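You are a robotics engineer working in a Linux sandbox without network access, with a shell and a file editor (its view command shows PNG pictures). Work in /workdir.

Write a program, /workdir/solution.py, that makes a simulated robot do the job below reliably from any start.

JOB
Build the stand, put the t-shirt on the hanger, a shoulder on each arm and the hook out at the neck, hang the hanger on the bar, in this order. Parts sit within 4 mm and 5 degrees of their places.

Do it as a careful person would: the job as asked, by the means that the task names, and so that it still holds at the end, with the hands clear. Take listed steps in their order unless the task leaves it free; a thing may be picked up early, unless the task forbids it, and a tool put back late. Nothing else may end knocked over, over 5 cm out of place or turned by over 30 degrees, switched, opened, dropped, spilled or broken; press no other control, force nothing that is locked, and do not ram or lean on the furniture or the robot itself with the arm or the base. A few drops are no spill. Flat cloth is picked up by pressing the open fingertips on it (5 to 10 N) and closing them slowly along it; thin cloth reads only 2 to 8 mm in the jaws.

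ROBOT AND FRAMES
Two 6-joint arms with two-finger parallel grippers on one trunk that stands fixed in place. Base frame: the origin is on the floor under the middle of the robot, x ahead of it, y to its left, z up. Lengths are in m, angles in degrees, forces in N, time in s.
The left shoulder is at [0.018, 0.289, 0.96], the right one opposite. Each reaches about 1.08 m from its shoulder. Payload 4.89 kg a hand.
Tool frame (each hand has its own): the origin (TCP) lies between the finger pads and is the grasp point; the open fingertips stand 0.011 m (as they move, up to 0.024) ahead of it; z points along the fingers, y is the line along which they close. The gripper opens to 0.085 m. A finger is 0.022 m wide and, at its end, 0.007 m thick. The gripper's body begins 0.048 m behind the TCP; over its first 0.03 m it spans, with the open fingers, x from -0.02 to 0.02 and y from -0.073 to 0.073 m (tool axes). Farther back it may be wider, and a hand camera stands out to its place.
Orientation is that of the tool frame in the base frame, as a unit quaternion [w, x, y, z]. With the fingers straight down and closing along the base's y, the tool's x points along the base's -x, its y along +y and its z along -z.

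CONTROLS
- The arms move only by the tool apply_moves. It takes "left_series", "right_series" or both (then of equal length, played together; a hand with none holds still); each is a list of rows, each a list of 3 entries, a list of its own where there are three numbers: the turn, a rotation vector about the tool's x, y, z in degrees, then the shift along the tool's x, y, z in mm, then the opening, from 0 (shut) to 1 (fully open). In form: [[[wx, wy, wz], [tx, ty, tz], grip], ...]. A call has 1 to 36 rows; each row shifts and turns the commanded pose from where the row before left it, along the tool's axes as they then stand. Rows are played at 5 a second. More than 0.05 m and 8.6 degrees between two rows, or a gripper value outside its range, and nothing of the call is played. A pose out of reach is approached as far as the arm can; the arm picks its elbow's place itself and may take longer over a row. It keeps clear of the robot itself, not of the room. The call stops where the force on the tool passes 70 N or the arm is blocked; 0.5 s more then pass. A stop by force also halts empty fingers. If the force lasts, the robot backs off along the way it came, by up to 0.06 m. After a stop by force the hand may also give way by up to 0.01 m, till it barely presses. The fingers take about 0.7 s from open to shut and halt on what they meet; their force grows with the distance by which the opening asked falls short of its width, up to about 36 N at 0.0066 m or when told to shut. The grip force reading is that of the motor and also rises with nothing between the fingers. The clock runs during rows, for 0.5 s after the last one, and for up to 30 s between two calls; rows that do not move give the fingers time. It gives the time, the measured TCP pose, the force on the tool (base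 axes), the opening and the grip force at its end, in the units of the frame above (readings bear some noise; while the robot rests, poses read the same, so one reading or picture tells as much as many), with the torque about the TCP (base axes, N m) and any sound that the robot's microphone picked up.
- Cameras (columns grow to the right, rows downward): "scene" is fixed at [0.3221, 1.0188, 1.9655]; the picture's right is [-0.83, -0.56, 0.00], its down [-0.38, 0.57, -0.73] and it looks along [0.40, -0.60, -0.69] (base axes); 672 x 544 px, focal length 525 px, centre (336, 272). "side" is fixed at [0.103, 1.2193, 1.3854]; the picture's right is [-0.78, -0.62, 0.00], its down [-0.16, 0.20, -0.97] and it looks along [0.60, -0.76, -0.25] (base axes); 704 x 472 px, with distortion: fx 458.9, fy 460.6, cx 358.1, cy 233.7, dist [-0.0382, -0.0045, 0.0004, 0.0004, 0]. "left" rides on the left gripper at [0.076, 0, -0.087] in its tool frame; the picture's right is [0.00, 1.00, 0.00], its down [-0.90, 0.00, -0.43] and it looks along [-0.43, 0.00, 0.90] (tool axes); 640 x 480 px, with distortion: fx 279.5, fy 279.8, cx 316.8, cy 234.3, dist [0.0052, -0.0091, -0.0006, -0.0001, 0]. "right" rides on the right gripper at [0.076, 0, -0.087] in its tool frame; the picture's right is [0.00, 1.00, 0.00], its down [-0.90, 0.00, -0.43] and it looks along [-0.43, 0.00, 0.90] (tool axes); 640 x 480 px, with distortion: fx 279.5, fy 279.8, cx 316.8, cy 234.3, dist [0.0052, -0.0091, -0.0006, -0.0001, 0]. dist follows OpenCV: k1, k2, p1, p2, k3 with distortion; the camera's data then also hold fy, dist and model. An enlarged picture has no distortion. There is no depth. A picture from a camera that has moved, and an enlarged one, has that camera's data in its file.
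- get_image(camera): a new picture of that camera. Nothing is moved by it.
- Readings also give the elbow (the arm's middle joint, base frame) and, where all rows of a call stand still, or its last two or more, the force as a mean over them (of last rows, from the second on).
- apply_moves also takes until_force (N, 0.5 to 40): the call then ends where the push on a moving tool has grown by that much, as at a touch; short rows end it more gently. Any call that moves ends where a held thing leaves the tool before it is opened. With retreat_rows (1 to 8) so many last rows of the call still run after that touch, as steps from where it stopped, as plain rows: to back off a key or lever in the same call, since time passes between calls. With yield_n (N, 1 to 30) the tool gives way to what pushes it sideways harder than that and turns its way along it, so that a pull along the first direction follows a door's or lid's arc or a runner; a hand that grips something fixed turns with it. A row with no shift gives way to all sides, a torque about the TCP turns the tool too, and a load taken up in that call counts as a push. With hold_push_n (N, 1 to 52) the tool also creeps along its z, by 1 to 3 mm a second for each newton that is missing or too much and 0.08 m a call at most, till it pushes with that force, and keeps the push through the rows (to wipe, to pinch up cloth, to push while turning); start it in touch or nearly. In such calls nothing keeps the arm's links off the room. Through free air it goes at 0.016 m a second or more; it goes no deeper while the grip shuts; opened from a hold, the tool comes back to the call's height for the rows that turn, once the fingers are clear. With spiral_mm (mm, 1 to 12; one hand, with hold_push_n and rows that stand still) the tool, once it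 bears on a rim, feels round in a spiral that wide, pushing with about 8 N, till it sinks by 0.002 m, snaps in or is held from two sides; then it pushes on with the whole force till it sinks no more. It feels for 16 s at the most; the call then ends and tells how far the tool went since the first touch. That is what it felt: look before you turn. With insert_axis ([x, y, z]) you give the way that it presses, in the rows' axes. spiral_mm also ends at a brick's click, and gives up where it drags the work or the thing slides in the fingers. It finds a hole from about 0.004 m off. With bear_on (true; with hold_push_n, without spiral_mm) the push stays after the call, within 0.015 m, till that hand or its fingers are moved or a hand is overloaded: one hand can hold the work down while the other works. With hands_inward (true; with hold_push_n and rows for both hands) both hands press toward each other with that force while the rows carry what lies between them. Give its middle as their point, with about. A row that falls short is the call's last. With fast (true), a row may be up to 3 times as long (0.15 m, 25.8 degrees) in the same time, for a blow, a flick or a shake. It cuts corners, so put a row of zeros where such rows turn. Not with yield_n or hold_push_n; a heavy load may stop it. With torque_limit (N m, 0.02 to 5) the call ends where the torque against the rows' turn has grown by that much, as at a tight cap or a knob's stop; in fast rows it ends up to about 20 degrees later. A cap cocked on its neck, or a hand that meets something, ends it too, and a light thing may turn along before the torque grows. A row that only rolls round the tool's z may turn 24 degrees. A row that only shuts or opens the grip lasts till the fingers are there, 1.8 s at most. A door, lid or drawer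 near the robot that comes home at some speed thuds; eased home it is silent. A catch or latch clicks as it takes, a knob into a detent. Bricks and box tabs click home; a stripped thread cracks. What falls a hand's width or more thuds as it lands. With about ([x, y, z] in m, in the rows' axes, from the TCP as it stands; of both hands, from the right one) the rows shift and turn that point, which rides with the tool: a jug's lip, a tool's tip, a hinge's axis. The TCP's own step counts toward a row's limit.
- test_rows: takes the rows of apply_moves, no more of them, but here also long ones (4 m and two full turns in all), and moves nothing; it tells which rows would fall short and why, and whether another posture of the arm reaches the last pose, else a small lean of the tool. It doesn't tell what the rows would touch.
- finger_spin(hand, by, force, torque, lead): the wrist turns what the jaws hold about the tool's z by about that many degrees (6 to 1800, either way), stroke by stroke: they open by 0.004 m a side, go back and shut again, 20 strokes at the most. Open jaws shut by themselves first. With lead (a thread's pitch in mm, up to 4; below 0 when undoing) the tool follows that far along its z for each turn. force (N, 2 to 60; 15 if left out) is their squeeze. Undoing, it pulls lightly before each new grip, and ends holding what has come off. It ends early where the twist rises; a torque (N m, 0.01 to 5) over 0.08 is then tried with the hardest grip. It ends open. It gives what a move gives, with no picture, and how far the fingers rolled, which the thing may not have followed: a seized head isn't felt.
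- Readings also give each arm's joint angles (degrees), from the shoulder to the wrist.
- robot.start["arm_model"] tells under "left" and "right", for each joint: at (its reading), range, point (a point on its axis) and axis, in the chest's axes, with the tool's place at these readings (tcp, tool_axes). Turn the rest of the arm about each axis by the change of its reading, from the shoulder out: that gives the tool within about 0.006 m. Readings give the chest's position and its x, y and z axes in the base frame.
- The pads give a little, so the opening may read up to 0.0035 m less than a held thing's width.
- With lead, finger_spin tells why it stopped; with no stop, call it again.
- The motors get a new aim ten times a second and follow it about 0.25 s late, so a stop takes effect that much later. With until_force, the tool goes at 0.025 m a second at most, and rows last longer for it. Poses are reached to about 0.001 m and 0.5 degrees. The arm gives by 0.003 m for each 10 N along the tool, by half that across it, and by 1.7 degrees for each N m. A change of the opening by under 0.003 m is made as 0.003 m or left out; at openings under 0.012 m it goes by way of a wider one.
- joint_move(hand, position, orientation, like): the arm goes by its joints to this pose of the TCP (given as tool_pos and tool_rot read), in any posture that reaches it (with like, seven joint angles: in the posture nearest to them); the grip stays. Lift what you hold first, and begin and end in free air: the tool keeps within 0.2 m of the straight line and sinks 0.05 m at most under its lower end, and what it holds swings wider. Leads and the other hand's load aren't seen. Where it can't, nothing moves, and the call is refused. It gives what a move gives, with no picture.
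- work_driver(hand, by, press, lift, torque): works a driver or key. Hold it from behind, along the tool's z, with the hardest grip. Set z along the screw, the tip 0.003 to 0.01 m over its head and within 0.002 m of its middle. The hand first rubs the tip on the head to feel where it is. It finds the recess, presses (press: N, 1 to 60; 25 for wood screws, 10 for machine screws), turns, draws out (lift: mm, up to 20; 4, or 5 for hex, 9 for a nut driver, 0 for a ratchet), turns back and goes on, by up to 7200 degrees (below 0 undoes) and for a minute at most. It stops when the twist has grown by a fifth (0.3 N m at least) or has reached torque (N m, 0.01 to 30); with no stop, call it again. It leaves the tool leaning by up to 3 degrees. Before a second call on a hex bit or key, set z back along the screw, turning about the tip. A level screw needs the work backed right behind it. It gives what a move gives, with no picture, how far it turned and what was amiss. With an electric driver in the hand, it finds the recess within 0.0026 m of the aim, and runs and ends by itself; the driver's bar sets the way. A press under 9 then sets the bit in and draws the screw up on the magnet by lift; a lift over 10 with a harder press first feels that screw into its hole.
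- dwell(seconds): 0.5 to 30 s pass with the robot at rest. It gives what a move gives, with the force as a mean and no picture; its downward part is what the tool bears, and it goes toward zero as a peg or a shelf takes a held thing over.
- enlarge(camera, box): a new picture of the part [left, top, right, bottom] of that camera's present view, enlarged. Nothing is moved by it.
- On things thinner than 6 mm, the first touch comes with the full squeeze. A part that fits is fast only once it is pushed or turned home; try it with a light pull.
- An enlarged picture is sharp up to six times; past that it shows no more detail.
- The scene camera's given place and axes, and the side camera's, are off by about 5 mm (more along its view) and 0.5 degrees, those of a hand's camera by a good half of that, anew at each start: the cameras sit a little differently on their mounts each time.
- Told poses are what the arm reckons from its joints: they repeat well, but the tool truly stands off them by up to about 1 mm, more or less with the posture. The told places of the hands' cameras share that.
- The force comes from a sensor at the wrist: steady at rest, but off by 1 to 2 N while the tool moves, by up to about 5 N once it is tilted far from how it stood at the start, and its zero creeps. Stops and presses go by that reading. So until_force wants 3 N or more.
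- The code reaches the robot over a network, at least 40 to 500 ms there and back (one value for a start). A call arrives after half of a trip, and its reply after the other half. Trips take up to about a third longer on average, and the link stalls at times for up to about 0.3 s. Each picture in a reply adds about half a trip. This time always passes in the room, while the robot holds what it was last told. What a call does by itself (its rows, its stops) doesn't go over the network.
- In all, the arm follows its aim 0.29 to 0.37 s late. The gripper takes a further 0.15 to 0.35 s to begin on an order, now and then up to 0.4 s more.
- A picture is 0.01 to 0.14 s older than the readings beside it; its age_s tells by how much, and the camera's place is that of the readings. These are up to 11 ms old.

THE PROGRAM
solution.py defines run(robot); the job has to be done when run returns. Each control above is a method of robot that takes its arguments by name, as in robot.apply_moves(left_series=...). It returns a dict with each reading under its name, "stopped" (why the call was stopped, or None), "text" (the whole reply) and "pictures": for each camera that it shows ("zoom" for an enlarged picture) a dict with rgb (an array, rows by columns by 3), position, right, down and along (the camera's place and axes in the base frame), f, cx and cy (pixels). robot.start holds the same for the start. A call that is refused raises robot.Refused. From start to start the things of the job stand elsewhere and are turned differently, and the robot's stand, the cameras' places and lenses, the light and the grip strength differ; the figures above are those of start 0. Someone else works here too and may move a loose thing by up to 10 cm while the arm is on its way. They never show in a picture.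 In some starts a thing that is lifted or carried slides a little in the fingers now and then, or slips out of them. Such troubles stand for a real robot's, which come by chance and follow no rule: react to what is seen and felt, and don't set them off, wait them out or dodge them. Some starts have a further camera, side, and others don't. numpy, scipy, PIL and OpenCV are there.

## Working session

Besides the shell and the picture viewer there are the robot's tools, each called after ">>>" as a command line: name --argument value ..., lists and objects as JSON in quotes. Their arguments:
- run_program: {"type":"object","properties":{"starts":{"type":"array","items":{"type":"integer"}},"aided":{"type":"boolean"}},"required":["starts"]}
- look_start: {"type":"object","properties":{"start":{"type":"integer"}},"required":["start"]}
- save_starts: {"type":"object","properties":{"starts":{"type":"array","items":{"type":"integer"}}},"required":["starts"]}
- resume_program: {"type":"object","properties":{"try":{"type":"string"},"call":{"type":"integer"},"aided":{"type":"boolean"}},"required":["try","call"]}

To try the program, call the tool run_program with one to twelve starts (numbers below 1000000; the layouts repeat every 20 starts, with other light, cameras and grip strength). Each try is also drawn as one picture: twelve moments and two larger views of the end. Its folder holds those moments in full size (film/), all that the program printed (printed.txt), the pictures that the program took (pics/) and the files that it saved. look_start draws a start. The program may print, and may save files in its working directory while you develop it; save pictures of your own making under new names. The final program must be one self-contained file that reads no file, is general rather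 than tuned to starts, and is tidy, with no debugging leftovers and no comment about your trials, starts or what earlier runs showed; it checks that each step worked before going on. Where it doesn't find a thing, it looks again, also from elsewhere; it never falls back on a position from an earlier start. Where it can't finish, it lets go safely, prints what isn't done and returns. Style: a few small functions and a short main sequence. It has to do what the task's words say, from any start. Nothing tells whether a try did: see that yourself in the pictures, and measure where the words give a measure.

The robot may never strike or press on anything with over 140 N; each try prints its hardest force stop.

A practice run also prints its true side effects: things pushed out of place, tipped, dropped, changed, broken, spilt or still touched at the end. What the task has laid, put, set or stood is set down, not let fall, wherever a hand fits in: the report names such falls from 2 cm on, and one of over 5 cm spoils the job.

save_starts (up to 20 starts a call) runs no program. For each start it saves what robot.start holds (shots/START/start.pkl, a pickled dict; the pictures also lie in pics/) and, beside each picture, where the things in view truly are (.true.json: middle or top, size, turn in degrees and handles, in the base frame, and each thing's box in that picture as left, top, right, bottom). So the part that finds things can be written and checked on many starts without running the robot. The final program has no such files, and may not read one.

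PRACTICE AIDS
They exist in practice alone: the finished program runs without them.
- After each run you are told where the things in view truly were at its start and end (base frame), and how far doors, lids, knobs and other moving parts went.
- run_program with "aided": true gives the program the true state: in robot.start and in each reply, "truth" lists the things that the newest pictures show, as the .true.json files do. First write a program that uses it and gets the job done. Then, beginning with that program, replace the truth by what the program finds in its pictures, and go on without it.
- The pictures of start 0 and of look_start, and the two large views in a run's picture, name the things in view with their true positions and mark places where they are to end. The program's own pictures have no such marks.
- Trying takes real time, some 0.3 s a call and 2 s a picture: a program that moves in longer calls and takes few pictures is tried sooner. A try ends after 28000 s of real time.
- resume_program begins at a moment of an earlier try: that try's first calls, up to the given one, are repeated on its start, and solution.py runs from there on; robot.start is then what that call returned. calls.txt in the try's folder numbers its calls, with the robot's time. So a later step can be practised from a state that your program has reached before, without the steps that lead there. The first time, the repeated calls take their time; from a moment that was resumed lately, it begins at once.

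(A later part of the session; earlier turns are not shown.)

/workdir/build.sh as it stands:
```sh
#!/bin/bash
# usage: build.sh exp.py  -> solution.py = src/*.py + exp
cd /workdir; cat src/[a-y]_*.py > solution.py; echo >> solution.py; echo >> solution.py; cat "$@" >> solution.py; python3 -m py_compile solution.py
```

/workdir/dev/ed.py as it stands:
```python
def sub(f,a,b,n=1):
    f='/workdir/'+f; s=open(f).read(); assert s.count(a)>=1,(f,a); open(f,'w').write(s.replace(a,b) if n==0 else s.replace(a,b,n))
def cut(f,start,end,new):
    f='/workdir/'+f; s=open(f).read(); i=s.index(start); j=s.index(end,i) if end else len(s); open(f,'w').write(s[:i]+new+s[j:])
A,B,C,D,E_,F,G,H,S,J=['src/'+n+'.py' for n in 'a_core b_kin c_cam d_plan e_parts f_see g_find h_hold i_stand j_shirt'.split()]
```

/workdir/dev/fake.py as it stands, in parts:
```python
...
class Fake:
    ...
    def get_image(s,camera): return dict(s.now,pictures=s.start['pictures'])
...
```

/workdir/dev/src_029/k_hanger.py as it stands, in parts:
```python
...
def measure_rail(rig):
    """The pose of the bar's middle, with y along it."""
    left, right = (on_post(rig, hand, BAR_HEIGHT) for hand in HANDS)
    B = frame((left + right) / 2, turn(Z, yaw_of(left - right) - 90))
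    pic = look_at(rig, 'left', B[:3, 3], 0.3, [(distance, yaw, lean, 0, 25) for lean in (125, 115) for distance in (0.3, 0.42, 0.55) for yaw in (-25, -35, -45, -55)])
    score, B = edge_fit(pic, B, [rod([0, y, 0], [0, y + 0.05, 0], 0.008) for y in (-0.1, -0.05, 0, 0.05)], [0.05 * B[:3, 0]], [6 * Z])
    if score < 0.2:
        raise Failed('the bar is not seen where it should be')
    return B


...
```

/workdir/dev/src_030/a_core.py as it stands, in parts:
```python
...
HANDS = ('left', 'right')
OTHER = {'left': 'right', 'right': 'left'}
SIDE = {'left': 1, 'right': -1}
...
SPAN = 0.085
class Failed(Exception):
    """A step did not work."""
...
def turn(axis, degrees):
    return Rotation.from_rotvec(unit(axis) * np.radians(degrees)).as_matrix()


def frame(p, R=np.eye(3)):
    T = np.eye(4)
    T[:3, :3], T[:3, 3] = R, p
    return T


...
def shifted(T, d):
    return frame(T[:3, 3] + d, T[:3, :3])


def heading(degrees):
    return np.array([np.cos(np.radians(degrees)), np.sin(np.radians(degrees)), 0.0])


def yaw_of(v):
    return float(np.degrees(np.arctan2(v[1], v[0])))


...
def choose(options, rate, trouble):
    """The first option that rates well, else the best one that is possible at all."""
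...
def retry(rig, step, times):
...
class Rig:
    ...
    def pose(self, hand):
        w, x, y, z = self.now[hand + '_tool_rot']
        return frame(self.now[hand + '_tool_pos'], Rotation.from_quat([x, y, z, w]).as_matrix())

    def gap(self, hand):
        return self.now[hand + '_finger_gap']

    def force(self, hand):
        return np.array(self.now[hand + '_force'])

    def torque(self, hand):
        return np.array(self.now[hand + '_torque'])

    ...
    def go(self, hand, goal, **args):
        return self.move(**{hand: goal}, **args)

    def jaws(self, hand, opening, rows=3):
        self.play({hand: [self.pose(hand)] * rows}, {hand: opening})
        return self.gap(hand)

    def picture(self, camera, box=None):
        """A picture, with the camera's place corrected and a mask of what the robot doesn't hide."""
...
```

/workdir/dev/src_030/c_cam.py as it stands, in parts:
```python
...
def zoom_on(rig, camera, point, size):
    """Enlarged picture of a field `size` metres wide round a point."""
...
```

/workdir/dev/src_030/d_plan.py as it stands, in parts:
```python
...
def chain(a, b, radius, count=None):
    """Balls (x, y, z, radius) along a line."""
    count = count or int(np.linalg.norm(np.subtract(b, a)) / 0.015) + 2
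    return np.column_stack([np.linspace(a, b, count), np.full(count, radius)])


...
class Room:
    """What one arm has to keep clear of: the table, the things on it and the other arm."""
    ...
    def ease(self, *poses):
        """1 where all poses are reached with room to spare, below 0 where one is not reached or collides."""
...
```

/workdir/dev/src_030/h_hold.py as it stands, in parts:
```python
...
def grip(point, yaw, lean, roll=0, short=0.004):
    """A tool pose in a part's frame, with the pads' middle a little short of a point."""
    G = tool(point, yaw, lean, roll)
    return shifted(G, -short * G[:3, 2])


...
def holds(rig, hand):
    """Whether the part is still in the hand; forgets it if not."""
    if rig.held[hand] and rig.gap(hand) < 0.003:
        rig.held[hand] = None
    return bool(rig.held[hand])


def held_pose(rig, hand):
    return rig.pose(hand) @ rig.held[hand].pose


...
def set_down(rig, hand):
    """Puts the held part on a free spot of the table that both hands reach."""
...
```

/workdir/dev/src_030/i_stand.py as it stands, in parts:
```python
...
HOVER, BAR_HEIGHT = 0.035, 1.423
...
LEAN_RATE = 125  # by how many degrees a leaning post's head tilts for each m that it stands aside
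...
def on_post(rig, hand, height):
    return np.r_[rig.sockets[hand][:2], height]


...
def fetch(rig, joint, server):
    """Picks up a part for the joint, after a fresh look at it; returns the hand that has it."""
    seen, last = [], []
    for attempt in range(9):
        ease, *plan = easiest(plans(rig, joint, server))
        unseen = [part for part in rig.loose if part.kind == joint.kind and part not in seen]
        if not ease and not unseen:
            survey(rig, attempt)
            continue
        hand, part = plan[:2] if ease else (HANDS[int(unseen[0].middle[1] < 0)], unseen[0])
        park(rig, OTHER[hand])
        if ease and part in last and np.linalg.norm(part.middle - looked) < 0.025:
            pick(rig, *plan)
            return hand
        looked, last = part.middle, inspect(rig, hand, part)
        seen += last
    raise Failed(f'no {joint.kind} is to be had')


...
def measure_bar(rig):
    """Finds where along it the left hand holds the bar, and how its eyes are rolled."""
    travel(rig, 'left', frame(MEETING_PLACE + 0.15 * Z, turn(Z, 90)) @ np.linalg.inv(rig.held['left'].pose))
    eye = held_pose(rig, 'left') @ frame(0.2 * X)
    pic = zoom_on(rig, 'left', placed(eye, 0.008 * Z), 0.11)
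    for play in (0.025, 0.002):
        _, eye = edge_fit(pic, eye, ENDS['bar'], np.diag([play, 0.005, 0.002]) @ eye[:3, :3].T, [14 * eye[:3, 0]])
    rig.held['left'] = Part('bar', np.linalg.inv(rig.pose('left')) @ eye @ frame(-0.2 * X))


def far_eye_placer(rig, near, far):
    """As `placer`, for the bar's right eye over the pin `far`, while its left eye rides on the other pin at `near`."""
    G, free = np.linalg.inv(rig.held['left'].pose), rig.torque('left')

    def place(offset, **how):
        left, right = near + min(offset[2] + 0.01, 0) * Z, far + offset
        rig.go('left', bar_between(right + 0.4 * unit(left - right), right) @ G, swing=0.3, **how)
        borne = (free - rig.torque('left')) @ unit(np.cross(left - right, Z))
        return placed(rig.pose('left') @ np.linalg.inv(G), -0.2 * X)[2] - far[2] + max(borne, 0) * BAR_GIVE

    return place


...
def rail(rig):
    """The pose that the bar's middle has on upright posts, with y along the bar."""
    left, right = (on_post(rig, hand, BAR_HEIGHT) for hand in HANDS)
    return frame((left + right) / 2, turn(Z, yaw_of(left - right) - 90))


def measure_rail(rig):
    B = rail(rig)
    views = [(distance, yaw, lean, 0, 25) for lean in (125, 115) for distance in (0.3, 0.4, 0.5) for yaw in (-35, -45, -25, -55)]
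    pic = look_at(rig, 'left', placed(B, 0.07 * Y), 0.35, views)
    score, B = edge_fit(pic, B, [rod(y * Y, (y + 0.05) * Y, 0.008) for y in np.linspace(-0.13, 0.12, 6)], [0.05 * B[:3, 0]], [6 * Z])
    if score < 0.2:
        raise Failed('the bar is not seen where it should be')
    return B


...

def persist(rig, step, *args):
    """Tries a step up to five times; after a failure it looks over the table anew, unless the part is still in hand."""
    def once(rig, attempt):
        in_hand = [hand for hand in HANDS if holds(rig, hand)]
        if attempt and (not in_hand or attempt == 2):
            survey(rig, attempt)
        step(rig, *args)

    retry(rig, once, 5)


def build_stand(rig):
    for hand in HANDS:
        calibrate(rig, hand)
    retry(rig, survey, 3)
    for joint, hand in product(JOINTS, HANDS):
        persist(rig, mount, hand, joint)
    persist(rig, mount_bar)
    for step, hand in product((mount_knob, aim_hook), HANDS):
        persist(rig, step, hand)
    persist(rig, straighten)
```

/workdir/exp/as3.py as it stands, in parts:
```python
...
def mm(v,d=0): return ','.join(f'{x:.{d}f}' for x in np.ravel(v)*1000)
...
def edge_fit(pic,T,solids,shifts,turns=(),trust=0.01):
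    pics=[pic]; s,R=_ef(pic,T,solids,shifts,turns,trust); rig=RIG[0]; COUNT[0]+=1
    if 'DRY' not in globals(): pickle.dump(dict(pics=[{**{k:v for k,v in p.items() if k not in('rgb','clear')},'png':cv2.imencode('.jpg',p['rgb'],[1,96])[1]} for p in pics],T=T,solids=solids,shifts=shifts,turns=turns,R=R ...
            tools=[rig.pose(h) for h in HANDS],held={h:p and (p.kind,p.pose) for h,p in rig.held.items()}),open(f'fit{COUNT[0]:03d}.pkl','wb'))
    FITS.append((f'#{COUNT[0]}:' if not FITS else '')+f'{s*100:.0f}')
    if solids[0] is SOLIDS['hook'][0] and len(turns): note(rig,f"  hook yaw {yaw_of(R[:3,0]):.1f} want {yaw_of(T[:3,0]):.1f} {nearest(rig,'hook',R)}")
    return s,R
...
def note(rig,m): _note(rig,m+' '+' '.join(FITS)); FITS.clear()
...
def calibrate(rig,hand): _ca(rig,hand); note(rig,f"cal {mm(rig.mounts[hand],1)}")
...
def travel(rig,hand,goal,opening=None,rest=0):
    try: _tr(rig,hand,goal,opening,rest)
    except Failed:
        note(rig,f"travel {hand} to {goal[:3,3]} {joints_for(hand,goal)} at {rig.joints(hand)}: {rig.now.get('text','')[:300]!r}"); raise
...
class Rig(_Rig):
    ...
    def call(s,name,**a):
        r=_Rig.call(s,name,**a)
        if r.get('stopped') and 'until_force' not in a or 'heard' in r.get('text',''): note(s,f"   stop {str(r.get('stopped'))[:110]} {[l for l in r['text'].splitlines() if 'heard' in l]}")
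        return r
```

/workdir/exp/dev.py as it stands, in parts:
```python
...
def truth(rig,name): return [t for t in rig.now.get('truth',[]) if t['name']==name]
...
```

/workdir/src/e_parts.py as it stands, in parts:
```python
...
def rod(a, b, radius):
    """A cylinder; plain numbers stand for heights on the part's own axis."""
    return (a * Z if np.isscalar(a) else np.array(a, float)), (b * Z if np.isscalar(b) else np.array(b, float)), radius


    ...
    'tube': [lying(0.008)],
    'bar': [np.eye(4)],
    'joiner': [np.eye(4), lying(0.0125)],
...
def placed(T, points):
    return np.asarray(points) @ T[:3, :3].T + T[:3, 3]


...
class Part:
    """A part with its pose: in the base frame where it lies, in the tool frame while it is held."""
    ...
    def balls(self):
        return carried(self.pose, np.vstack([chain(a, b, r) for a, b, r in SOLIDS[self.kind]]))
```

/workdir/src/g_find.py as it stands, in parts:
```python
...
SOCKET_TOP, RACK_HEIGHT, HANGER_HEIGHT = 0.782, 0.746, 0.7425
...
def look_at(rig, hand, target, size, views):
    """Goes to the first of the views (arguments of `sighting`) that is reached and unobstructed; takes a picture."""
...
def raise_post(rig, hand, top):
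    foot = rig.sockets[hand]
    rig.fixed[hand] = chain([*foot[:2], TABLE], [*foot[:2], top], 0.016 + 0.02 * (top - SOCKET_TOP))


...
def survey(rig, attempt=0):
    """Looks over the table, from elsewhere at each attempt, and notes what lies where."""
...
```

```bash
cd /workdir && cat > /tmp/e.py <<'EOF'
exec(open('/workdir/dev/ed.py').read()); K='src/k_hanger.py'
sub(J,"""        survey(rig, attempt)
    near, rig.sleeve""","""        survey(rig, attempt)
    if rig.sleeve is None:
        raise Failed('the shirt is not in sight')
    near, rig.sleeve""")
cut(S,"    eye = held_pose(rig, 'left') @ frame(0.2 * X)","\n\ndef far_eye_placer","""    eye = rig.held['left'].pose @ frame([0.2, 0, 0.008])
    eye = rig.pose('left') @ shifted(eye, -eye[1, 3] * Y)
    pic = zoom_on(rig, 'left', eye[:3, 3], 0.11)
    for play in (0.018, 0.002):
        _, eye = edge_fit(pic, eye, [rod(z, -z, 0.0135) for z in (0.008, -0.008)], [play * eye[:3, 0], 0.006 * eye[:3, 1]], [16 * eye[:3, 0]])
    rig.held['left'] = Part('bar', np.linalg.inv(rig.pose('left')) @ eye @ frame([-0.2, 0, -0.008]))
""")
sub(E_,"    'bar': [np.eye(4)],","    'bar': [np.eye(4), frame(0.02 * Z, turn(X, 45)), frame(0.02 * Z, turn(X, -45))],")
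cut(S,"def persist","\n\ndef build_stand",'''def persist(rig, step, *args):
    """Tries a step up to six times. After a failure it looks over the table anew; a part in hand is taken anew only after three."""
    def once(rig, attempt):
        in_hand = [hand for hand in HANDS if holds(rig, hand)]
        if attempt and (not in_hand or attempt == 2):
            survey(rig, attempt)
        if in_hand and attempt == 3:
            set_down(rig, in_hand[0])
        step(rig, *args)

    retry(rig, once, 6)
''')
cut(S,"    views = [(distance, yaw, lean, 0, 25) for lean in (125, 115)","    if score < 0.2:","""    views = [(distance, yaw, lean, 0, 25) for distance in (0.2, 0.26, 0.35) for lean in (140, 130, 120) for yaw in (-35, -45, -25, -55)]
    pic = look_at(rig, 'left', placed(B, 0.09 * Y), 0.28, views)
    score, B = edge_fit(pic, B, [rod(y * Y, (y + 0.035) * Y, 0.008) for y in np.linspace(-0.04, 0.135, 6)], [0.05 * B[:3, 0]], [6 * Z])
""")
EOF
python3 /tmp/e.py
cat > exp/lean1.py <<'EOF'
def st(rig,m):
    rig.picture('scene'); B=rail(rig); o=[]
    for n in ('side hook','steel tube','post head','top bar'):
        o.append(n.split()[-1]+' '+'/'.join(f"{((t['centre']-B[:3,3])@B[:3,0])*1000:.0f}" for t in sorted(truth(rig,n),key=lambda t:(round(t['centre'][2],1),-t['centre'][1]))))
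    note(rig,f"{m}: {' '.join(o)} | tcp {mm((rig.pose('left')[:3,3]-B[:3,3])@B[:3,:3],1)} F {rig.force('left')} T {rig.torque('left')} gap {rig.gap('left')}")
def setup(robot):
    rig=Rig(robot); np.set_printoptions(precision=2); rig.picture('scene')
    robot.start['pictures']={c:robot.get_image(camera=c)['pictures'][c] for c in ('left','right','scene')}
    b=truth(rig,'rail base')[0]
    for h in HANDS:
        rig.sockets[h]=np.r_[b['centre'][:2],SOCKET_TOP]-0.2*SIDE[h]*heading(b['yaw'])
    for h in HANDS: raise_post(rig,h,1.462); rig.fixed[h,'hook']=Part('hook',frame(on_post(rig,h,1.108),turn(Z,yaw_of(rig.sockets[h]-rig.sockets[OTHER[h]])))).balls()
    rig.fixed['bar'] = chain(*(on_post(rig, h, BAR_HEIGHT) for h in HANDS), 0.02)
    calibrate(rig,'left')
    return rig
def trial(rig,y,to,step=0.004,twist=1,rest=0,yaws=(-100,-110,-120)):
    upright=rail(rig); hand='left'
    grips=[frame(-0.008*Z,turn(Z,90))@grip([y,0,0.008],yaw,90,90) for yaw in yaws]
    off=np.linalg.inv(upright)@measure_rail(rig); st(rig,f'== y {y} to {to} twist {twist} measured {mm(placed(off,0.09*Y)[0],1)}')
    askew=upright@off@frame(0*Z,turn(Y,twist*LEAN_RATE*off[0,3])); right=upright@frame(to*X,turn(Y,twist*LEAN_RATE*to))
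    room=Room(rig,'left',gap=0.045,without=['left','bar'])
    G = choose(grips, lambda G: room.ease(askew @ G, right @ G), 'reach')
    travel(rig, hand, askew @ G @ frame(-0.07 * Z), 0.5)
    rig.go(hand, askew @ G, step=0.02); st(rig,'near')
    rig.jaws(hand, 0, 1); st(rig,'shut')
    rig.go(hand, right @ G, step=step, swing=2,rest=rest); st(rig,'moved')
    rig.jaws(hand, 0.5, 1); st(rig,'open')
    rig.go(hand, right @ G @ frame(-0.07 * Z), step=0.02); st(rig,'away')
    rig.call('dwell',seconds=4); st(rig,'later')
def run(robot):
    rig=setup(robot)
    trial(rig,0.16,0)
    trial(rig,0.05,0,0.002)
    trial(rig,0.05,-0.024)
    trial(rig,0.11,0.003,0.002)
EOF
./build.sh exp/dev.py exp/as3.py exp/lean1.py
```

```text
(no output)
```

>>> resume_program --try "030_start304" --call 411 --aided true

```text
start 304: the program ran to its end; ended at 1014 s after 70 calls; force stops 0; side effects: none; picture: runs/031_start304/film.png
truly, at the start (base frame, m): rail base middle [0.903, 0.053, 0.751], turned -89.0 degrees; steel tube middle [0.798, -0.306, 0.746], turned -73.0 degrees; steel tube middle [0.823, -0.387, 0.746], turned -73.0 degrees; tube joiner middle [0.692, 0.142, 0.758], turned -144.0 degrees; side hook middle [0.766, 0.363, 0.731], turned -19.0 degrees; post head middle [0.738, 0.077, 0.756], turned 136.0 degrees; steel tube middle [0.811, -0.346, 0.746], turned -73.0 degrees; steel tube middle [0.835, -0.427, 0.746], turned -73.0 degrees; tube joiner middle [0.628, -0.214, 0.758], turned 175.0 degrees; side hook middle [0.702, 0.224, 0.731], turned -145.0 degrees; post head middle [0.597, 0.065, 0.756], turned -86.0 degrees; top bar middle [0.847, -0.467, 0.746], turned 17.0 degrees; end knob middle [0.613, 0.303, 0.732],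 turned -159.0 degrees; end knob middle [0.607, 0.23, 0.732], turned 34.0 degrees; t-shirt middle [0.679, 0.49, 0.755], its own corners (two of the hem, then the upper outer ends) [[0.646, 0.473, 0.734], [0.612, 0.502, 0.721], [0.657, 0.445, 0.721], [0.592, 0.557, 0.721]], the middle of its top edge [0.721, 0.505, 0.722], 15% lying open; hanger middle [1.018, 0.514, 0.742], turned -68.0 degrees
truly, at the end (base frame, m): rail base middle [0.903, 0.053, 0.751], turned -89.0 degrees; steel tube middle [0.899, 0.253, 0.9], turned -26.0 degrees; steel tube middle [0.886, 0.253, 1.24], turned -12.0 degrees; tube joiner middle [0.896, 0.253, 1.07], turned -127.0 degrees; side hook middle [0.894, 0.278, 1.117], turned 88.0 degrees; post head middle [0.877, -0.147, 1.408], turned 110.0 degrees; steel tube middle [0.903, -0.147, 0.9], turned -83.0 degrees; steel tube middle [0.889, -0.147, 1.24], turned -83.0 degrees; tube joiner middle [0.9, -0.147, 1.07], turned 175.0 degrees; side hook middle [0.896, -0.172, 1.117], turned -94.0 degrees; post head middle [0.875, 0.252, 1.409], turned -68.0 degrees; top bar middle [0.875, 0.052, 1.423], turned 90.0 degrees; end knob middle [0.872, 0.252, 1.448], turned 171.0 degrees; end knob middle [0.874, -0.147, 1.448], turned -162.0 degrees; t-shirt middle [0.679, 0.49, 0.754], its own corners (two of the hem, then the upper outer ends) [[0.646, 0.473, 0.734], [0.612, 0.502, 0.721], [0.657, 0.445, 0.721], [0.592, 0.557, 0.721]], the middle of its top edge [0.721, 0.505, 0.722], 15% lying open; hanger middle [1.018, 0.514, 0.742], turned -68.0 degrees
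```

```bash
cd /workdir; sed -E 's/^\[[^]]*\] //' runs/031_start304/log.txt | cut -c1-230
```

```text
cal -0.1,-0.0,8.3 #1:81
== y 0.16 to 0 twist 1 measured -28.4: hook -5/-12 tube -1/-3/-14/-19 head -26/-32 bar -30 | tcp -106.8,144.5,-93.8 F [ 3.5 -2.4 -2. ] T [-0.18 -0.52  0.07] gap 0.085 #2:40
near: hook -5/-12 tube -1/-3/-14/-19 head -26/-32 bar -30 | tcp -31.0,160.5,0.7 F [ 2.9 -3.3 -1.7] T [-0.02 -0.36  0.32] gap 0.0425 
shut: hook -5/-12 tube -1/-3/-14/-19 head -25/-32 bar -30 | tcp -30.9,160.6,0.4 F [ 3.  -3.1 -2. ] T [-0.03 -0.39  0.31] gap 0.0156 
moved: hook 2/-3 tube 2/-1/-1/1 head -1/2 bar 0 | tcp -4.7,161.1,0.7 F [ 2.9 -3.8  0.7] T [ 0.12 -0.34  0.4 ] gap 0.0156 
open: hook 1/-5 tube 1/-1/-3/-3 head -7/-6 bar -6 | tcp -3.8,160.1,0.3 F [ 2.8 -3.1 -1.8] T [ 0.01 -0.33  0.32] gap 0.0425 
away: hook -5/-12 tube -1/-3/-14/-19 head -25/-32 bar -29 | tcp -72.7,173.9,0.1 F [ 2.5 -3.6 -1.5] T [ 0.04 -0.28  0.4 ] gap 0.0425 
later: hook -5/-12 tube -1/-3/-14/-19 head -25/-32 bar -29 | tcp -72.9,173.7,0.5 F [ 3.  -3.6 -1.9] T [ 0.02 -0.36  0.39] gap 0.0425 
== y 0.05 to 0 twist 1 measured -27.4: hook -5/-12 tube -1/-3/-14/-19 head -25/-32 bar -29 | tcp -108.8,142.6,-93.5 F [ 3.9 -2.8 -2. ] T [-0.2  -0.55  0.07] gap 0.085 #3:40
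near: hook -5/-12 tube -1/-3/-14/-19 head -25/-32 bar -29 | tcp -32.7,50.8,0.8 F [ 2.7 -3.2 -2.3] T [-0.03 -0.42  0.32] gap 0.0433 
shut: hook -5/-12 tube -1/-3/-14/-19 head -25/-31 bar -29 | tcp -32.4,50.7,0.3 F [ 3.1 -3.8 -1.3] T [-0.03 -0.4   0.4 ] gap 0.0156 
moved: hook 2/-1 tube 2/-0/-1/3 head -2/6 bar 2 | tcp -3.4,51.0,0.7 F [ 2.4 -3.4  1.1] T [-0.16 -0.34  0.36] gap 0.0156 
open: hook 2/-3 tube 1/-1/-1/-0 head -2/-1 bar -2 | tcp -3.4,50.8,-0.1 F [ 2.6 -3.1 -1.9] T [ 0.01 -0.35  0.33] gap 0.0425 
away: hook 2/-4 tube 2/-1/0/-1 head -1/-1 bar -1 | tcp -73.6,63.4,0.2 F [ 2.6 -3.5 -1.9] T [ 0.   -0.38  0.38] gap 0.0425 
later: hook 2/-4 tube 2/-1/0/-1 head -1/-1 bar -1 | tcp -73.2,63.3,-0.3 F [ 2.8 -3.1 -2.2] T [ 0.   -0.39  0.32] gap 0.0425 
== y 0.05 to -0.024 twist 1 measured -0.9: hook 2/-4 tube 2/-1/0/-1 head -1/-1 bar -1 | tcp -108.0,142.3,-93.4 F [ 3.6 -3.3 -1.4] T [-0.2  -0.48  0.15] gap 0.085 #4:42
near: hook 2/-4 tube 2/-1/0/-1 head -1/-1 bar -1 | tcp -5.2,51.1,-0.5 F [ 2.5 -3.4 -1.8] T [ 0.   -0.34  0.35] gap 0.0425 
shut: hook 2/-4 tube 2/-1/0/-1 head -1/-2 bar -1 | tcp -5.6,50.8,0.7 F [ 2.6 -3.5  1.2] T [ 0.   -0.33  0.37] gap 0.0156 
moved: hook -4/-10 tube 0/-3/-13/-14 head -23/-23 bar -24 | tcp -28.0,51.6,0.2 F [ 3.  -3.4  0.7] T [ 0.06 -0.46  0.36] gap 0.0156 
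open: hook -5/-10 tube -1/-3/-14/-15 head -24/-25 bar -26 | tcp -27.4,50.8,-0.9 F [ 2.9 -3.1 -2. ] T [-0.01 -0.4   0.32] gap 0.0425 
away: hook -5/-10 tube -1/-3/-14/-15 head -24/-25 bar -26 | tcp -97.3,62.6,-4.1 F [ 2.8 -3.7 -2.2] T [ 0.01 -0.42  0.4 ] gap 0.0425 
later: hook -5/-10 tube -1/-3/-14/-15 head -24/-25 bar -26 | tcp -97.3,62.6,-3.9 F [ 3.1 -3.4 -2.1] T [ 0.   -0.41  0.35] gap 0.0425 
== y 0.11 to 0.003 twist 1 measured -24.8: hook -5/-10 tube -1/-3/-14/-15 head -24/-25 bar -26 | tcp -108.2,144.0,-93.0 F [ 4.1 -3.2 -1.6] T [-0.19 -0.54  0.12] gap 0.085 #5:41
near: hook -5/-10 tube -1/-3/-14/-15 head -24/-25 bar -26 | tcp -29.0,110.5,-0.5 F [ 2.2 -3.2 -1.7] T [-0.01 -0.35  0.35] gap 0.0421 
shut: hook -5/-9 tube -1/-2/-14/-14 head -24/-25 bar -26 | tcp -29.5,110.7,0.1 F [ 2.7 -3.4  0.4] T [-0.02 -0.45  0.35] gap 0.0156 
moved: hook 3/-2 tube 2/-0/2/3 head 3/4 bar 4 | tcp -0.6,109.8,0.8 F [ 2.3 -3.3  1.3] T [-0.01 -0.37  0.36] gap 0.0156 
open: hook 2/-5 tube 1/-1/-2/-3 head -4/-5 bar -5 | tcp 0.4,110.0,-0.1 F [ 2.6 -3.  -2.1] T [ 0.01 -0.38  0.31] gap 0.0425 
away: hook -5/-11 tube -1/-3/-14/-17 head -25/-29 bar -28 | tcp -70.8,122.7,0.1 F [ 3.  -3.7 -1.9] T [ 0.01 -0.36  0.39] gap 0.0425 
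later: hook -5/-11 tube -1/-3/-14/-17 head -25/-29 bar -28 | tcp -70.8,122.6,0.2 F [ 3.  -3.5 -1.9] T [ 0.02 -0.35  0.37] gap 0.0425 
```

```bash
cd /workdir && cat > exp/lean2.py <<'EOF'
def pos(rig):
    rig.picture('scene'); B=rail(rig)
    return [((t['centre']-B[:3,3])@B[:3,0]) for t in sorted(truth(rig,'post head'),key=lambda t:-t['centre'][1])]+[((t['centre']-B[:3,3])@B[:3,0]) for t in sorted(truth(rig,'tube joiner'),key=lambda t:-t['centre'][1])]
def trial(rig,to,how,dz=0,y=0.05,first=False,twist=1):
    upright=rail(rig); hand='left'; G=frame((dz-0.008)*Z,turn(Z,90))@grip([y,0,0.008],-100,90,90)
    x=np.mean(pos(rig)[:2])*1.03
    askew=upright@frame(x*X,turn(Y,twist*LEAN_RATE*x)); right=upright@frame(to*X,turn(Y,twist*LEAN_RATE*to))
    if first: travel(rig, hand, askew @ G @ frame(-0.07 * Z), 0.5)
    rig.go(hand, askew @ G, step=0.02); f0=rig.force(hand)
    rig.jaws(hand, 0, 1)
    rig.go(hand, right @ G, step=0.003, swing=2,rest=3); a=pos(rig); f=rig.force(hand)-f0
    if how=='fast': rig.jaws(hand,0.5,1)
    else: rig.play({hand:[rig.pose(hand)]*9},{hand:np.repeat([0.013,0.0162,0.0195],3)/SPAN})
    b=pos(rig); b2=pos(rig)
    rig.jaws(hand,0.5,8); c=pos(rig)
    note(rig,f"from {mm(x)} to {mm(to)} {how} dz {mm(dz)} tw {twist}: F {f} held {mm(a)} | {mm(b)} | {mm(b2)} | {mm(c)}")
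def run(robot):
    rig=setup(robot); first=True
    for how,dz in (('slow',0),('fast',0),('slow',0.002),('fast',0.002)):
        for to in (0,0.003,0.006,0,-0.003,-0.006,0):
            trial(rig,to,how,dz,first=first); first=False
EOF
./build.sh exp/dev.py exp/as3.py exp/lean1.py exp/lean2.py
```

```text
(no output)
```

>>> resume_program --try "030_start304" --call 411 --aided true

```text
start 304: the program ran to its end; ended at 1235 s after 287 calls; force stops 0; side effects: none; picture: runs/032_start304/film.png
truly, at the start (base frame, m): rail base middle [0.903, 0.053, 0.751], turned -89.0 degrees; steel tube middle [0.798, -0.306, 0.746], turned -73.0 degrees; steel tube middle [0.823, -0.387, 0.746], turned -73.0 degrees; tube joiner middle [0.692, 0.142, 0.758], turned -144.0 degrees; side hook middle [0.766, 0.363, 0.731], turned -19.0 degrees; post head middle [0.738, 0.077, 0.756], turned 136.0 degrees; steel tube middle [0.811, -0.346, 0.746], turned -73.0 degrees; steel tube middle [0.835, -0.427, 0.746], turned -73.0 degrees; tube joiner middle [0.628, -0.214, 0.758], turned 175.0 degrees; side hook middle [0.702, 0.224, 0.731], turned -145.0 degrees; post head middle [0.597, 0.065, 0.756], turned -86.0 degrees; top bar middle [0.847, -0.467, 0.746], turned 17.0 degrees; end knob middle [0.613, 0.303, 0.732], turned -159.0 degrees; end knob middle [0.607, 0.23, 0.732], turned 34.0 degrees; t-shirt middle [0.679, 0.49, 0.755], its own corners (two of the hem, then the upper outer ends) [[0.646, 0.473, 0.734], [0.612, 0.502, 0.721], [0.657, 0.445, 0.721], [0.592, 0.557, 0.721]], the middle of its top edge [0.721, 0.505, 0.722], 15% lying open; hanger middle [1.018, 0.514, 0.742], turned -68.0 degrees
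truly, at the end (base frame, m): rail base middle [0.903, 0.053, 0.751], turned -89.0 degrees; steel tube middle [0.899, 0.253, 0.9], turned -27.0 degrees; steel tube middle [0.885, 0.253, 1.24], turned -12.0 degrees; tube joiner middle [0.896, 0.253, 1.07], turned -128.0 degrees; side hook middle [0.894, 0.278, 1.117], turned 89.0 degrees; post head middle [0.873, -0.147, 1.408], turned 109.0 degrees; steel tube middle [0.902, -0.147, 0.9], turned -81.0 degrees; steel tube middle [0.886, -0.147, 1.24], turned -81.0 degrees; tube joiner middle [0.899, -0.147, 1.07], turned 178.0 degrees; side hook middle [0.895, -0.172, 1.117], turned -92.0 degrees; post head middle [0.874, 0.253, 1.409], turned -68.0 degrees; top bar middle [0.872, 0.053, 1.423], turned 90.0 degrees; end knob middle [0.871, 0.253, 1.448], turned 170.0 degrees; end knob middle [0.87, -0.147, 1.448], turned -163.0 degrees; t-shirt middle [0.679, 0.49, 0.754], its own corners (two of the hem, then the upper outer ends) [[0.646, 0.473, 0.734], [0.612, 0.502, 0.721], [0.657, 0.445, 0.721], [0.592, 0.557, 0.721]], the middle of its top edge [0.721, 0.505, 0.722], 15% lying open; hanger middle [1.018, 0.514, 0.742], turned -68.0 degrees
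```

```bash
cd /workdir; sed -E 's/^\[[^]]*\] //' runs/032_start304/log.txt | cut -c1-230
```

```text
cal -0.2,-0.0,8.3 #1:81
from -30 to 0 slow dz 0 tw 1: F [-0.4 -0.2  2.9] held 2,-2,2,-1 | -26,-32,-4,-7 | -26,-33,-4,-7 | -26,-32,-4,-7 
from -30 to 3 slow dz 0 tw 1: F [-0.3  0.1  3. ] held 5,-1,2,-1 | -25,-32,-3,-7 | -25,-32,-3,-7 | -25,-32,-3,-7 
from -29 to 6 slow dz 0 tw 1: F [-0.9  0.3  3.4] held 11,5,3,-0 | -16,-26,-2,-5 | -17,-26,-2,-5 | -21,-29,-2,-6 
from -26 to 0 slow dz 0 tw 1: F [-0.7  0.1  3.2] held 4,-5,2,-2 | -26,-32,-4,-7 | -26,-32,-4,-7 | -26,-32,-4,-7 
from -30 to -3 slow dz 0 tw 1: F [-0.3  0.   3.3] held 1,-5,1,-1 | -14,-18,1,-1 | -18,-21,-1,-2 | -26,-32,-4,-7 
from -30 to -6 slow dz 0 tw 1: F [-0.9 -0.2  3.4] held -3,-10,1,-2 | -26,-32,-4,-7 | -26,-32,-4,-7 | -26,-32,-4,-7 
from -30 to 0 slow dz 0 tw 1: F [-0.7  0.   3.6] held 3,-4,2,-1 | -26,-34,-4,-7 | -26,-32,-4,-7 | -26,-32,-4,-7 
from -30 to 0 fast dz 0 tw 1: F [-0.9  0.6  3.3] held 6,-7,3,-2 | -9,-16,1,-3 | -12,-19,1,-1 | -26,-33,-4,-7 
from -30 to 3 fast dz 0 tw 1: F [-1.3  0.3  3.3] held 5,-2,2,-1 | -6,-11,1,-2 | -7,-12,1,-2 | -26,-32,-4,-7 
from -30 to 6 fast dz 0 tw 1: F [-1.1  0.1  4.3] held 9,2,3,-0 | -9,-13,1,-2 | -12,-16,0,-2 | -23,-31,-3,-6 
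from -28 to 0 fast dz 0 tw 1: F [-0.2 -0.1  3.2] held 4,-4,2,-1 | -10,-15,1,-2 | -13,-19,1,-1 | -26,-33,-4,-7 
from -30 to -3 fast dz 0 tw 1: F [-0.6  0.6  3.3] held -1,-8,1,-1 | -10,-14,1,-2 | -13,-17,1,-1 | -26,-32,-4,-7 
from -30 to -6 fast dz 0 tw 1: F [-0.9  0.   4.3] held -2,-11,1,-1 | -25,-32,-4,-7 | -27,-34,-4,-7 | -26,-32,-4,-7 
from -30 to 0 fast dz 0 tw 1: F [-0.5  0.   2.6] held 2,-3,1,-1 | -7,-10,1,-2 | -8,-11,1,-2 | -26,-33,-4,-7 
from -30 to 0 slow dz 2 tw 1: F [-0.4  0.3  0.1] held 5,-3,1,-2 | -26,-33,-4,-7 | -26,-33,-4,-7 | -26,-33,-4,-7 
from -30 to 3 slow dz 2 tw 1: F [-0.2  0.1  0.5] held 8,-1,2,-1 | -20,-26,-3,-4 | -21,-30,-3,-6 | -25,-32,-4,-7 
from -29 to 6 slow dz 2 tw 1: F [-0.8  0.2  0.5] held 10,3,2,-1 | -2,-5,1,-2 | -2,-5,1,-2 | 3,-0,2,-1 
from 2 to 0 slow dz 2 tw 1: F [-0.2  0.4  0.5] held 1,-2,2,-1 | 1,-2,1,-1 | 1,-2,1,-1 | 1,-2,1,-1 
from -1 to -3 slow dz 2 tw 1: F [-0.1 -0.2  0.5] held -1,-3,1,-1 | -2,-5,1,-1 | -2,-5,1,-1 | -2,-5,1,-1 
from -3 to -6 slow dz 2 tw 1: F [ 0.4 -0.1 -0.1] held -3,-9,0,-2 | -4,-9,1,-2 | -4,-9,1,-2 | -5,-9,1,-2 
from -7 to 0 slow dz 2 tw 1: F [-0.8  0.3 -0.3] held 2,-3,1,-1 | -4,-7,1,-2 | -4,-7,1,-2 | -4,-7,1,-2 
from -6 to 0 fast dz 2 tw 1: F [0.4 0.  0.4] held 4,-0,2,-1 | -5,-8,1,-2 | -6,-8,1,-1 | -25,-33,-3,-7 
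from -29 to 3 fast dz 2 tw 1: F [-1.1  0.  -0.5] held 7,-1,2,-1 | -9,-13,1,-2 | -12,-16,0,-2 | -26,-33,-4,-7 
from -30 to 6 fast dz 2 tw 1: F [-0.5 -0.2  0.2] held 10,3,2,-1 | -2,-6,1,-2 | -3,-6,1,-2 | 2,-0,2,-1 
from 1 to 0 fast dz 2 tw 1: F [0.2 0.2 0.7] held 3,-2,2,-1 | 0,-4,1,-1 | -1,-4,1,-1 | -1,-4,1,-1 
from -3 to -3 fast dz 2 tw 1: F [0.3 0.  0.6] held -2,-4,1,-2 | -2,-5,1,-2 | -2,-5,1,-2 | -2,-5,1,-2 
from -4 to -6 fast dz 2 tw 1: F [0.  0.1 0. ] held -3,-7,0,-2 | -6,-12,1,-2 | -7,-12,1,-2 | -25,-33,-4,-7 
from -29 to 0 fast dz 2 tw 1: F [-1.   0.4  0.1] held 4,-3,1,-1 | -6,-10,2,-2 | -7,-11,1,-2 | -26,-33,-4,-7 
```

```bash
cd /workdir && cat > exp/lean3.py <<'EOF'
def trial(rig,tos,first=False,y=0.11,dz=0.0015,twist=1,quiet=False):
    upright=rail(rig); hand='left'; G=frame((dz-0.008)*Z,turn(Z,90))@grip([y,0,0.008],-110,90,90)
    x=np.mean(pos(rig)[:2])*1.03
    at=lambda x: upright@frame(x*X,turn(Y,twist*LEAN_RATE*x))@G
    if first: travel(rig, hand, at(x) @ frame(-0.07 * Z), 0.5)
    rig.go(hand, at(x), step=0.02); f0=rig.force(hand)
    rig.jaws(hand, 0, 1)
    rig.go(hand, [at(t/1000) for t in tos], step=0.003, swing=2,rest=3); f=rig.force(hand)-f0
    if quiet: return rig.jaws(hand,0.5,1)
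    a=pos(rig); rig.jaws(hand,0.5,1)
    b=pos(rig)
    rig.jaws(hand,0.5,8); c=pos(rig)
    note(rig,f"from {mm(x)} via {tos} tw {twist}: F {f} held {mm(a)} | {mm(b)} | {mm(c)} hooks {[t['yaw'] for t in truth(rig,'side hook')]}")
def run(robot):
    rig=setup(robot); first=True
    for wave,tw in (((12,0),1),((17,0),1),((18,-8,0),1),((20,-13,8,-4,0),1),((15,0),0)):
        for s in (1,-1):
            trial(rig,[s*w for w in wave],first,twist=tw); first=False
            trial(rig,[s*30],quiet=True)
EOF
./build.sh exp/dev.py exp/as3.py exp/lean1.py exp/lean2.py exp/lean3.py
```

```text
(no output)
```

>>> resume_program --try "030_start304" --call 411 --aided true

```text
start 304: the program ran to its end; ended at 1141 s after 149 calls; force stops 0; side effects: none; picture: runs/033_start304/film.png
truly, at the start (base frame, m): rail base middle [0.903, 0.053, 0.751], turned -89.0 degrees; steel tube middle [0.798, -0.306, 0.746], turned -73.0 degrees; steel tube middle [0.823, -0.387, 0.746], turned -73.0 degrees; tube joiner middle [0.692, 0.142, 0.758], turned -144.0 degrees; side hook middle [0.766, 0.363, 0.731], turned -19.0 degrees; post head middle [0.738, 0.077, 0.756], turned 136.0 degrees; steel tube middle [0.811, -0.346, 0.746], turned -73.0 degrees; steel tube middle [0.835, -0.427, 0.746], turned -73.0 degrees; tube joiner middle [0.628, -0.214, 0.758], turned 175.0 degrees; side hook middle [0.702, 0.224, 0.731], turned -145.0 degrees; post head middle [0.597, 0.065, 0.756], turned -86.0 degrees; top bar middle [0.847, -0.467, 0.746], turned 17.0 degrees; end knob middle [0.613, 0.303, 0.732], turned -159.0 degrees; end knob middle [0.607, 0.23, 0.732], turned 34.0 degrees; t-shirt middle [0.679, 0.49, 0.755], its own corners (two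 of the hem, then the upper outer ends) [[0.646, 0.473, 0.734], [0.612, 0.502, 0.721], [0.657, 0.445, 0.721], [0.592, 0.557, 0.721]], the middle of its top edge [0.721, 0.505, 0.722], 15% lying open; hanger middle [1.018, 0.514, 0.742], turned -68.0 degrees
truly, at the end (base frame, m): rail base middle [0.903, 0.053, 0.751], turned -89.0 degrees; steel tube middle [0.899, 0.253, 0.9], turned -29.0 degrees; steel tube middle [0.885, 0.253, 1.24], turned -13.0 degrees; tube joiner middle [0.896, 0.253, 1.07], turned -130.0 degrees; side hook middle [0.894, 0.278, 1.118], turned 87.0 degrees; post head middle [0.879, -0.147, 1.409], turned 79.0 degrees; steel tube middle [0.903, -0.147, 0.9], turned -84.0 degrees; steel tube middle [0.89, -0.147, 1.24], turned -141.0 degrees; tube joiner middle [0.9, -0.147, 1.07], turned 165.0 degrees; side hook middle [0.883, -0.168, 1.117], turned -125.0 degrees; post head middle [0.873, 0.253, 1.408], turned -70.0 degrees; top bar middle [0.874, 0.053, 1.423], turned 91.0 degrees; end knob middle [0.87, 0.253, 1.448], turned 168.0 degrees; end knob middle [0.876, -0.147, 1.448], turned 166.0 degrees; t-shirt middle [0.679, 0.49, 0.754], its own corners (two of the hem, then the upper outer ends) [[0.646, 0.473, 0.734], [0.612, 0.502, 0.721], [0.657, 0.445, 0.721], [0.592, 0.557, 0.721]], the middle of its top edge [0.721, 0.505, 0.722], 15% lying open; hanger middle [1.018, 0.514, 0.742], turned -68.0 degrees
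```

```bash
cd /workdir; sed -E 's/^\[[^]]*\] //' runs/033_start304/log.txt | cut -c1-230
```

```text
cal -0.2,-0.0,8.3 #1:81
from -30 via [12, 0] tw 1: F [ 0.1  0.2 -0.4] held 2,-2,2,-1 | -1,-4,1,-1 | -3,-6,1,-2 hooks [88.0, -94.0] 
from 29 via [-12, 0] tw 1: F [-0.3 -0.1 -0.1] held 1,-0,1,-1 | 3,1,1,-1 | 4,1,1,-1 hooks [89.0, -94.0] 
from -28 via [17, 0] tw 1: F [-0.4 -0.3  0. ] held 1,-0,2,-0 | 4,2,2,-0 | 4,2,2,-0 hooks [88.0, -94.0] 
from 29 via [-17, 0] tw 1: F [ 0.4  0.3 -0.1] held 2,3,1,-0 | -1,-1,0,-1 | 0,-1,1,-1 hooks [89.0, -94.0] 
from -28 via [18, -8, 0] tw 1: F [0.  0.2 0. ] held 2,-3,2,-1 | -1,-3,2,-1 | 0,-2,2,-1 hooks [88.0, -94.0] 
from 29 via [-18, 8, 0] tw 1: F [ 0.5 -0.6 -0.6] held 1,-1,1,-1 | -4,-7,0,-2 | -16,-18,0,-3 hooks [88.0, -93.0] 
from -28 via [20, -13, 8, -4, 0] tw 1: F [-0.6  0.6 -0.3] held 0,6,2,1 | -1,-1,1,-1 | -4,-5,1,-1 hooks [88.0, -124.0] 
from 27 via [-20, 13, -8, 4, 0] tw 1: F [0.6 0.1 0.2] held 3,-1,1,-1 | 1,-3,1,-1 | -1,-4,1,-2 hooks [88.0, -126.0] 
from -27 via [15, 0] tw 0: F [0.5 0.9 0.2] held 2,-4,2,-1 | 3,-2,2,-2 | 1,-3,2,-2 hooks [88.0, -126.0] 
from 28 via [-15, 0] tw 0: F [-0.1  0.3  0.4] held 2,-3,1,-2 | 1,-3,1,-1 | 1,-2,1,-1 hooks [87.0, -125.0] 
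```

```bash
cd /workdir && for d in runs/030_*; do echo -n "${d: -3}: "; grep -E 'hook yaw' $d/log.txt | sed -E 's/^\[[^]]*\] +//' | awk '{t=substr($7,2); printf "%s m%.1f t%.1f | ", ($5>0?"L":"R"), $3-$5, t-$5}'; grep state $d/log.txt | tail -1 | grep -oE '(base|hook)\[[^ ]*' | sed -E 's/\[.*\]//' | tr '\n' ' '; echo; done
```

```text
300: L m5.4 t4.6 | L m0.1 t-0.4 | R m4.0 t4.6 | R m1.0 t1.6 | basey-96t0 hooky-95t6 hooky87t7 
301: L m-11.4 t-10.5 | L m-1.4 t-0.5 | R m0.8 t2.5 | basey-90t0 hooky-87t7 hooky90t7 
302: L m-8.0 t-7.4 | L m0.7 t0.6 | R m7.1 t7.6 | R m1.4 t0.6 | basey-90t0 hooky-84t7 hooky93t6 
303: L m-11.8 t-12.2 | L m-1.5 t-1.2 | R m6.6 t7.8 | R m2.1 t1.8 | R m0.4 t-0.2 | basey-79t0 hooky-80t7 hooky100t7 
304: L m-0.2 t-2.3 | R m-5.0 t-4.3 | R m0.0 t-0.3 | basey-89t0 hooky89t8 hooky-93t9 
305: L m-6.8 t-6.6 | L m-1.8 t-0.6 | R m0.8 t1.4 | basey-83t0 hooky-83t6 hooky96t6 
306: L m-2.7 t-3.2 | L m-0.8 t-0.2 | R m0.0 t-0.2 | basey-85t0 hooky-85t6 hooky95t6 
307: L m-6.2 t-6.8 | L m-2.7 t-2.8 | L m-0.3 t0.2 | R m0.7 t0.2 | basey-91t0 hooky-93t6 hooky89t6 
308: basey-92t0 hooky-93t6 hooky86t7 
309: L m-2.1 t-2.8 | L m-0.5 t-0.8 | R m6.4 t6.2 | R m1.3 t0.2 | basey-87t0 hooky-85t6 hooky92t6 
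310: L m-2.4 t-3.5 | L m-1.2 t-2.5 | R m-2.1 t-2.5 | R m-0.6 t-0.5 | basey-94t0 hooky-99t7 hooky84t8 
311: basey-84t0 hooky-88t6 hooky97t6 
```

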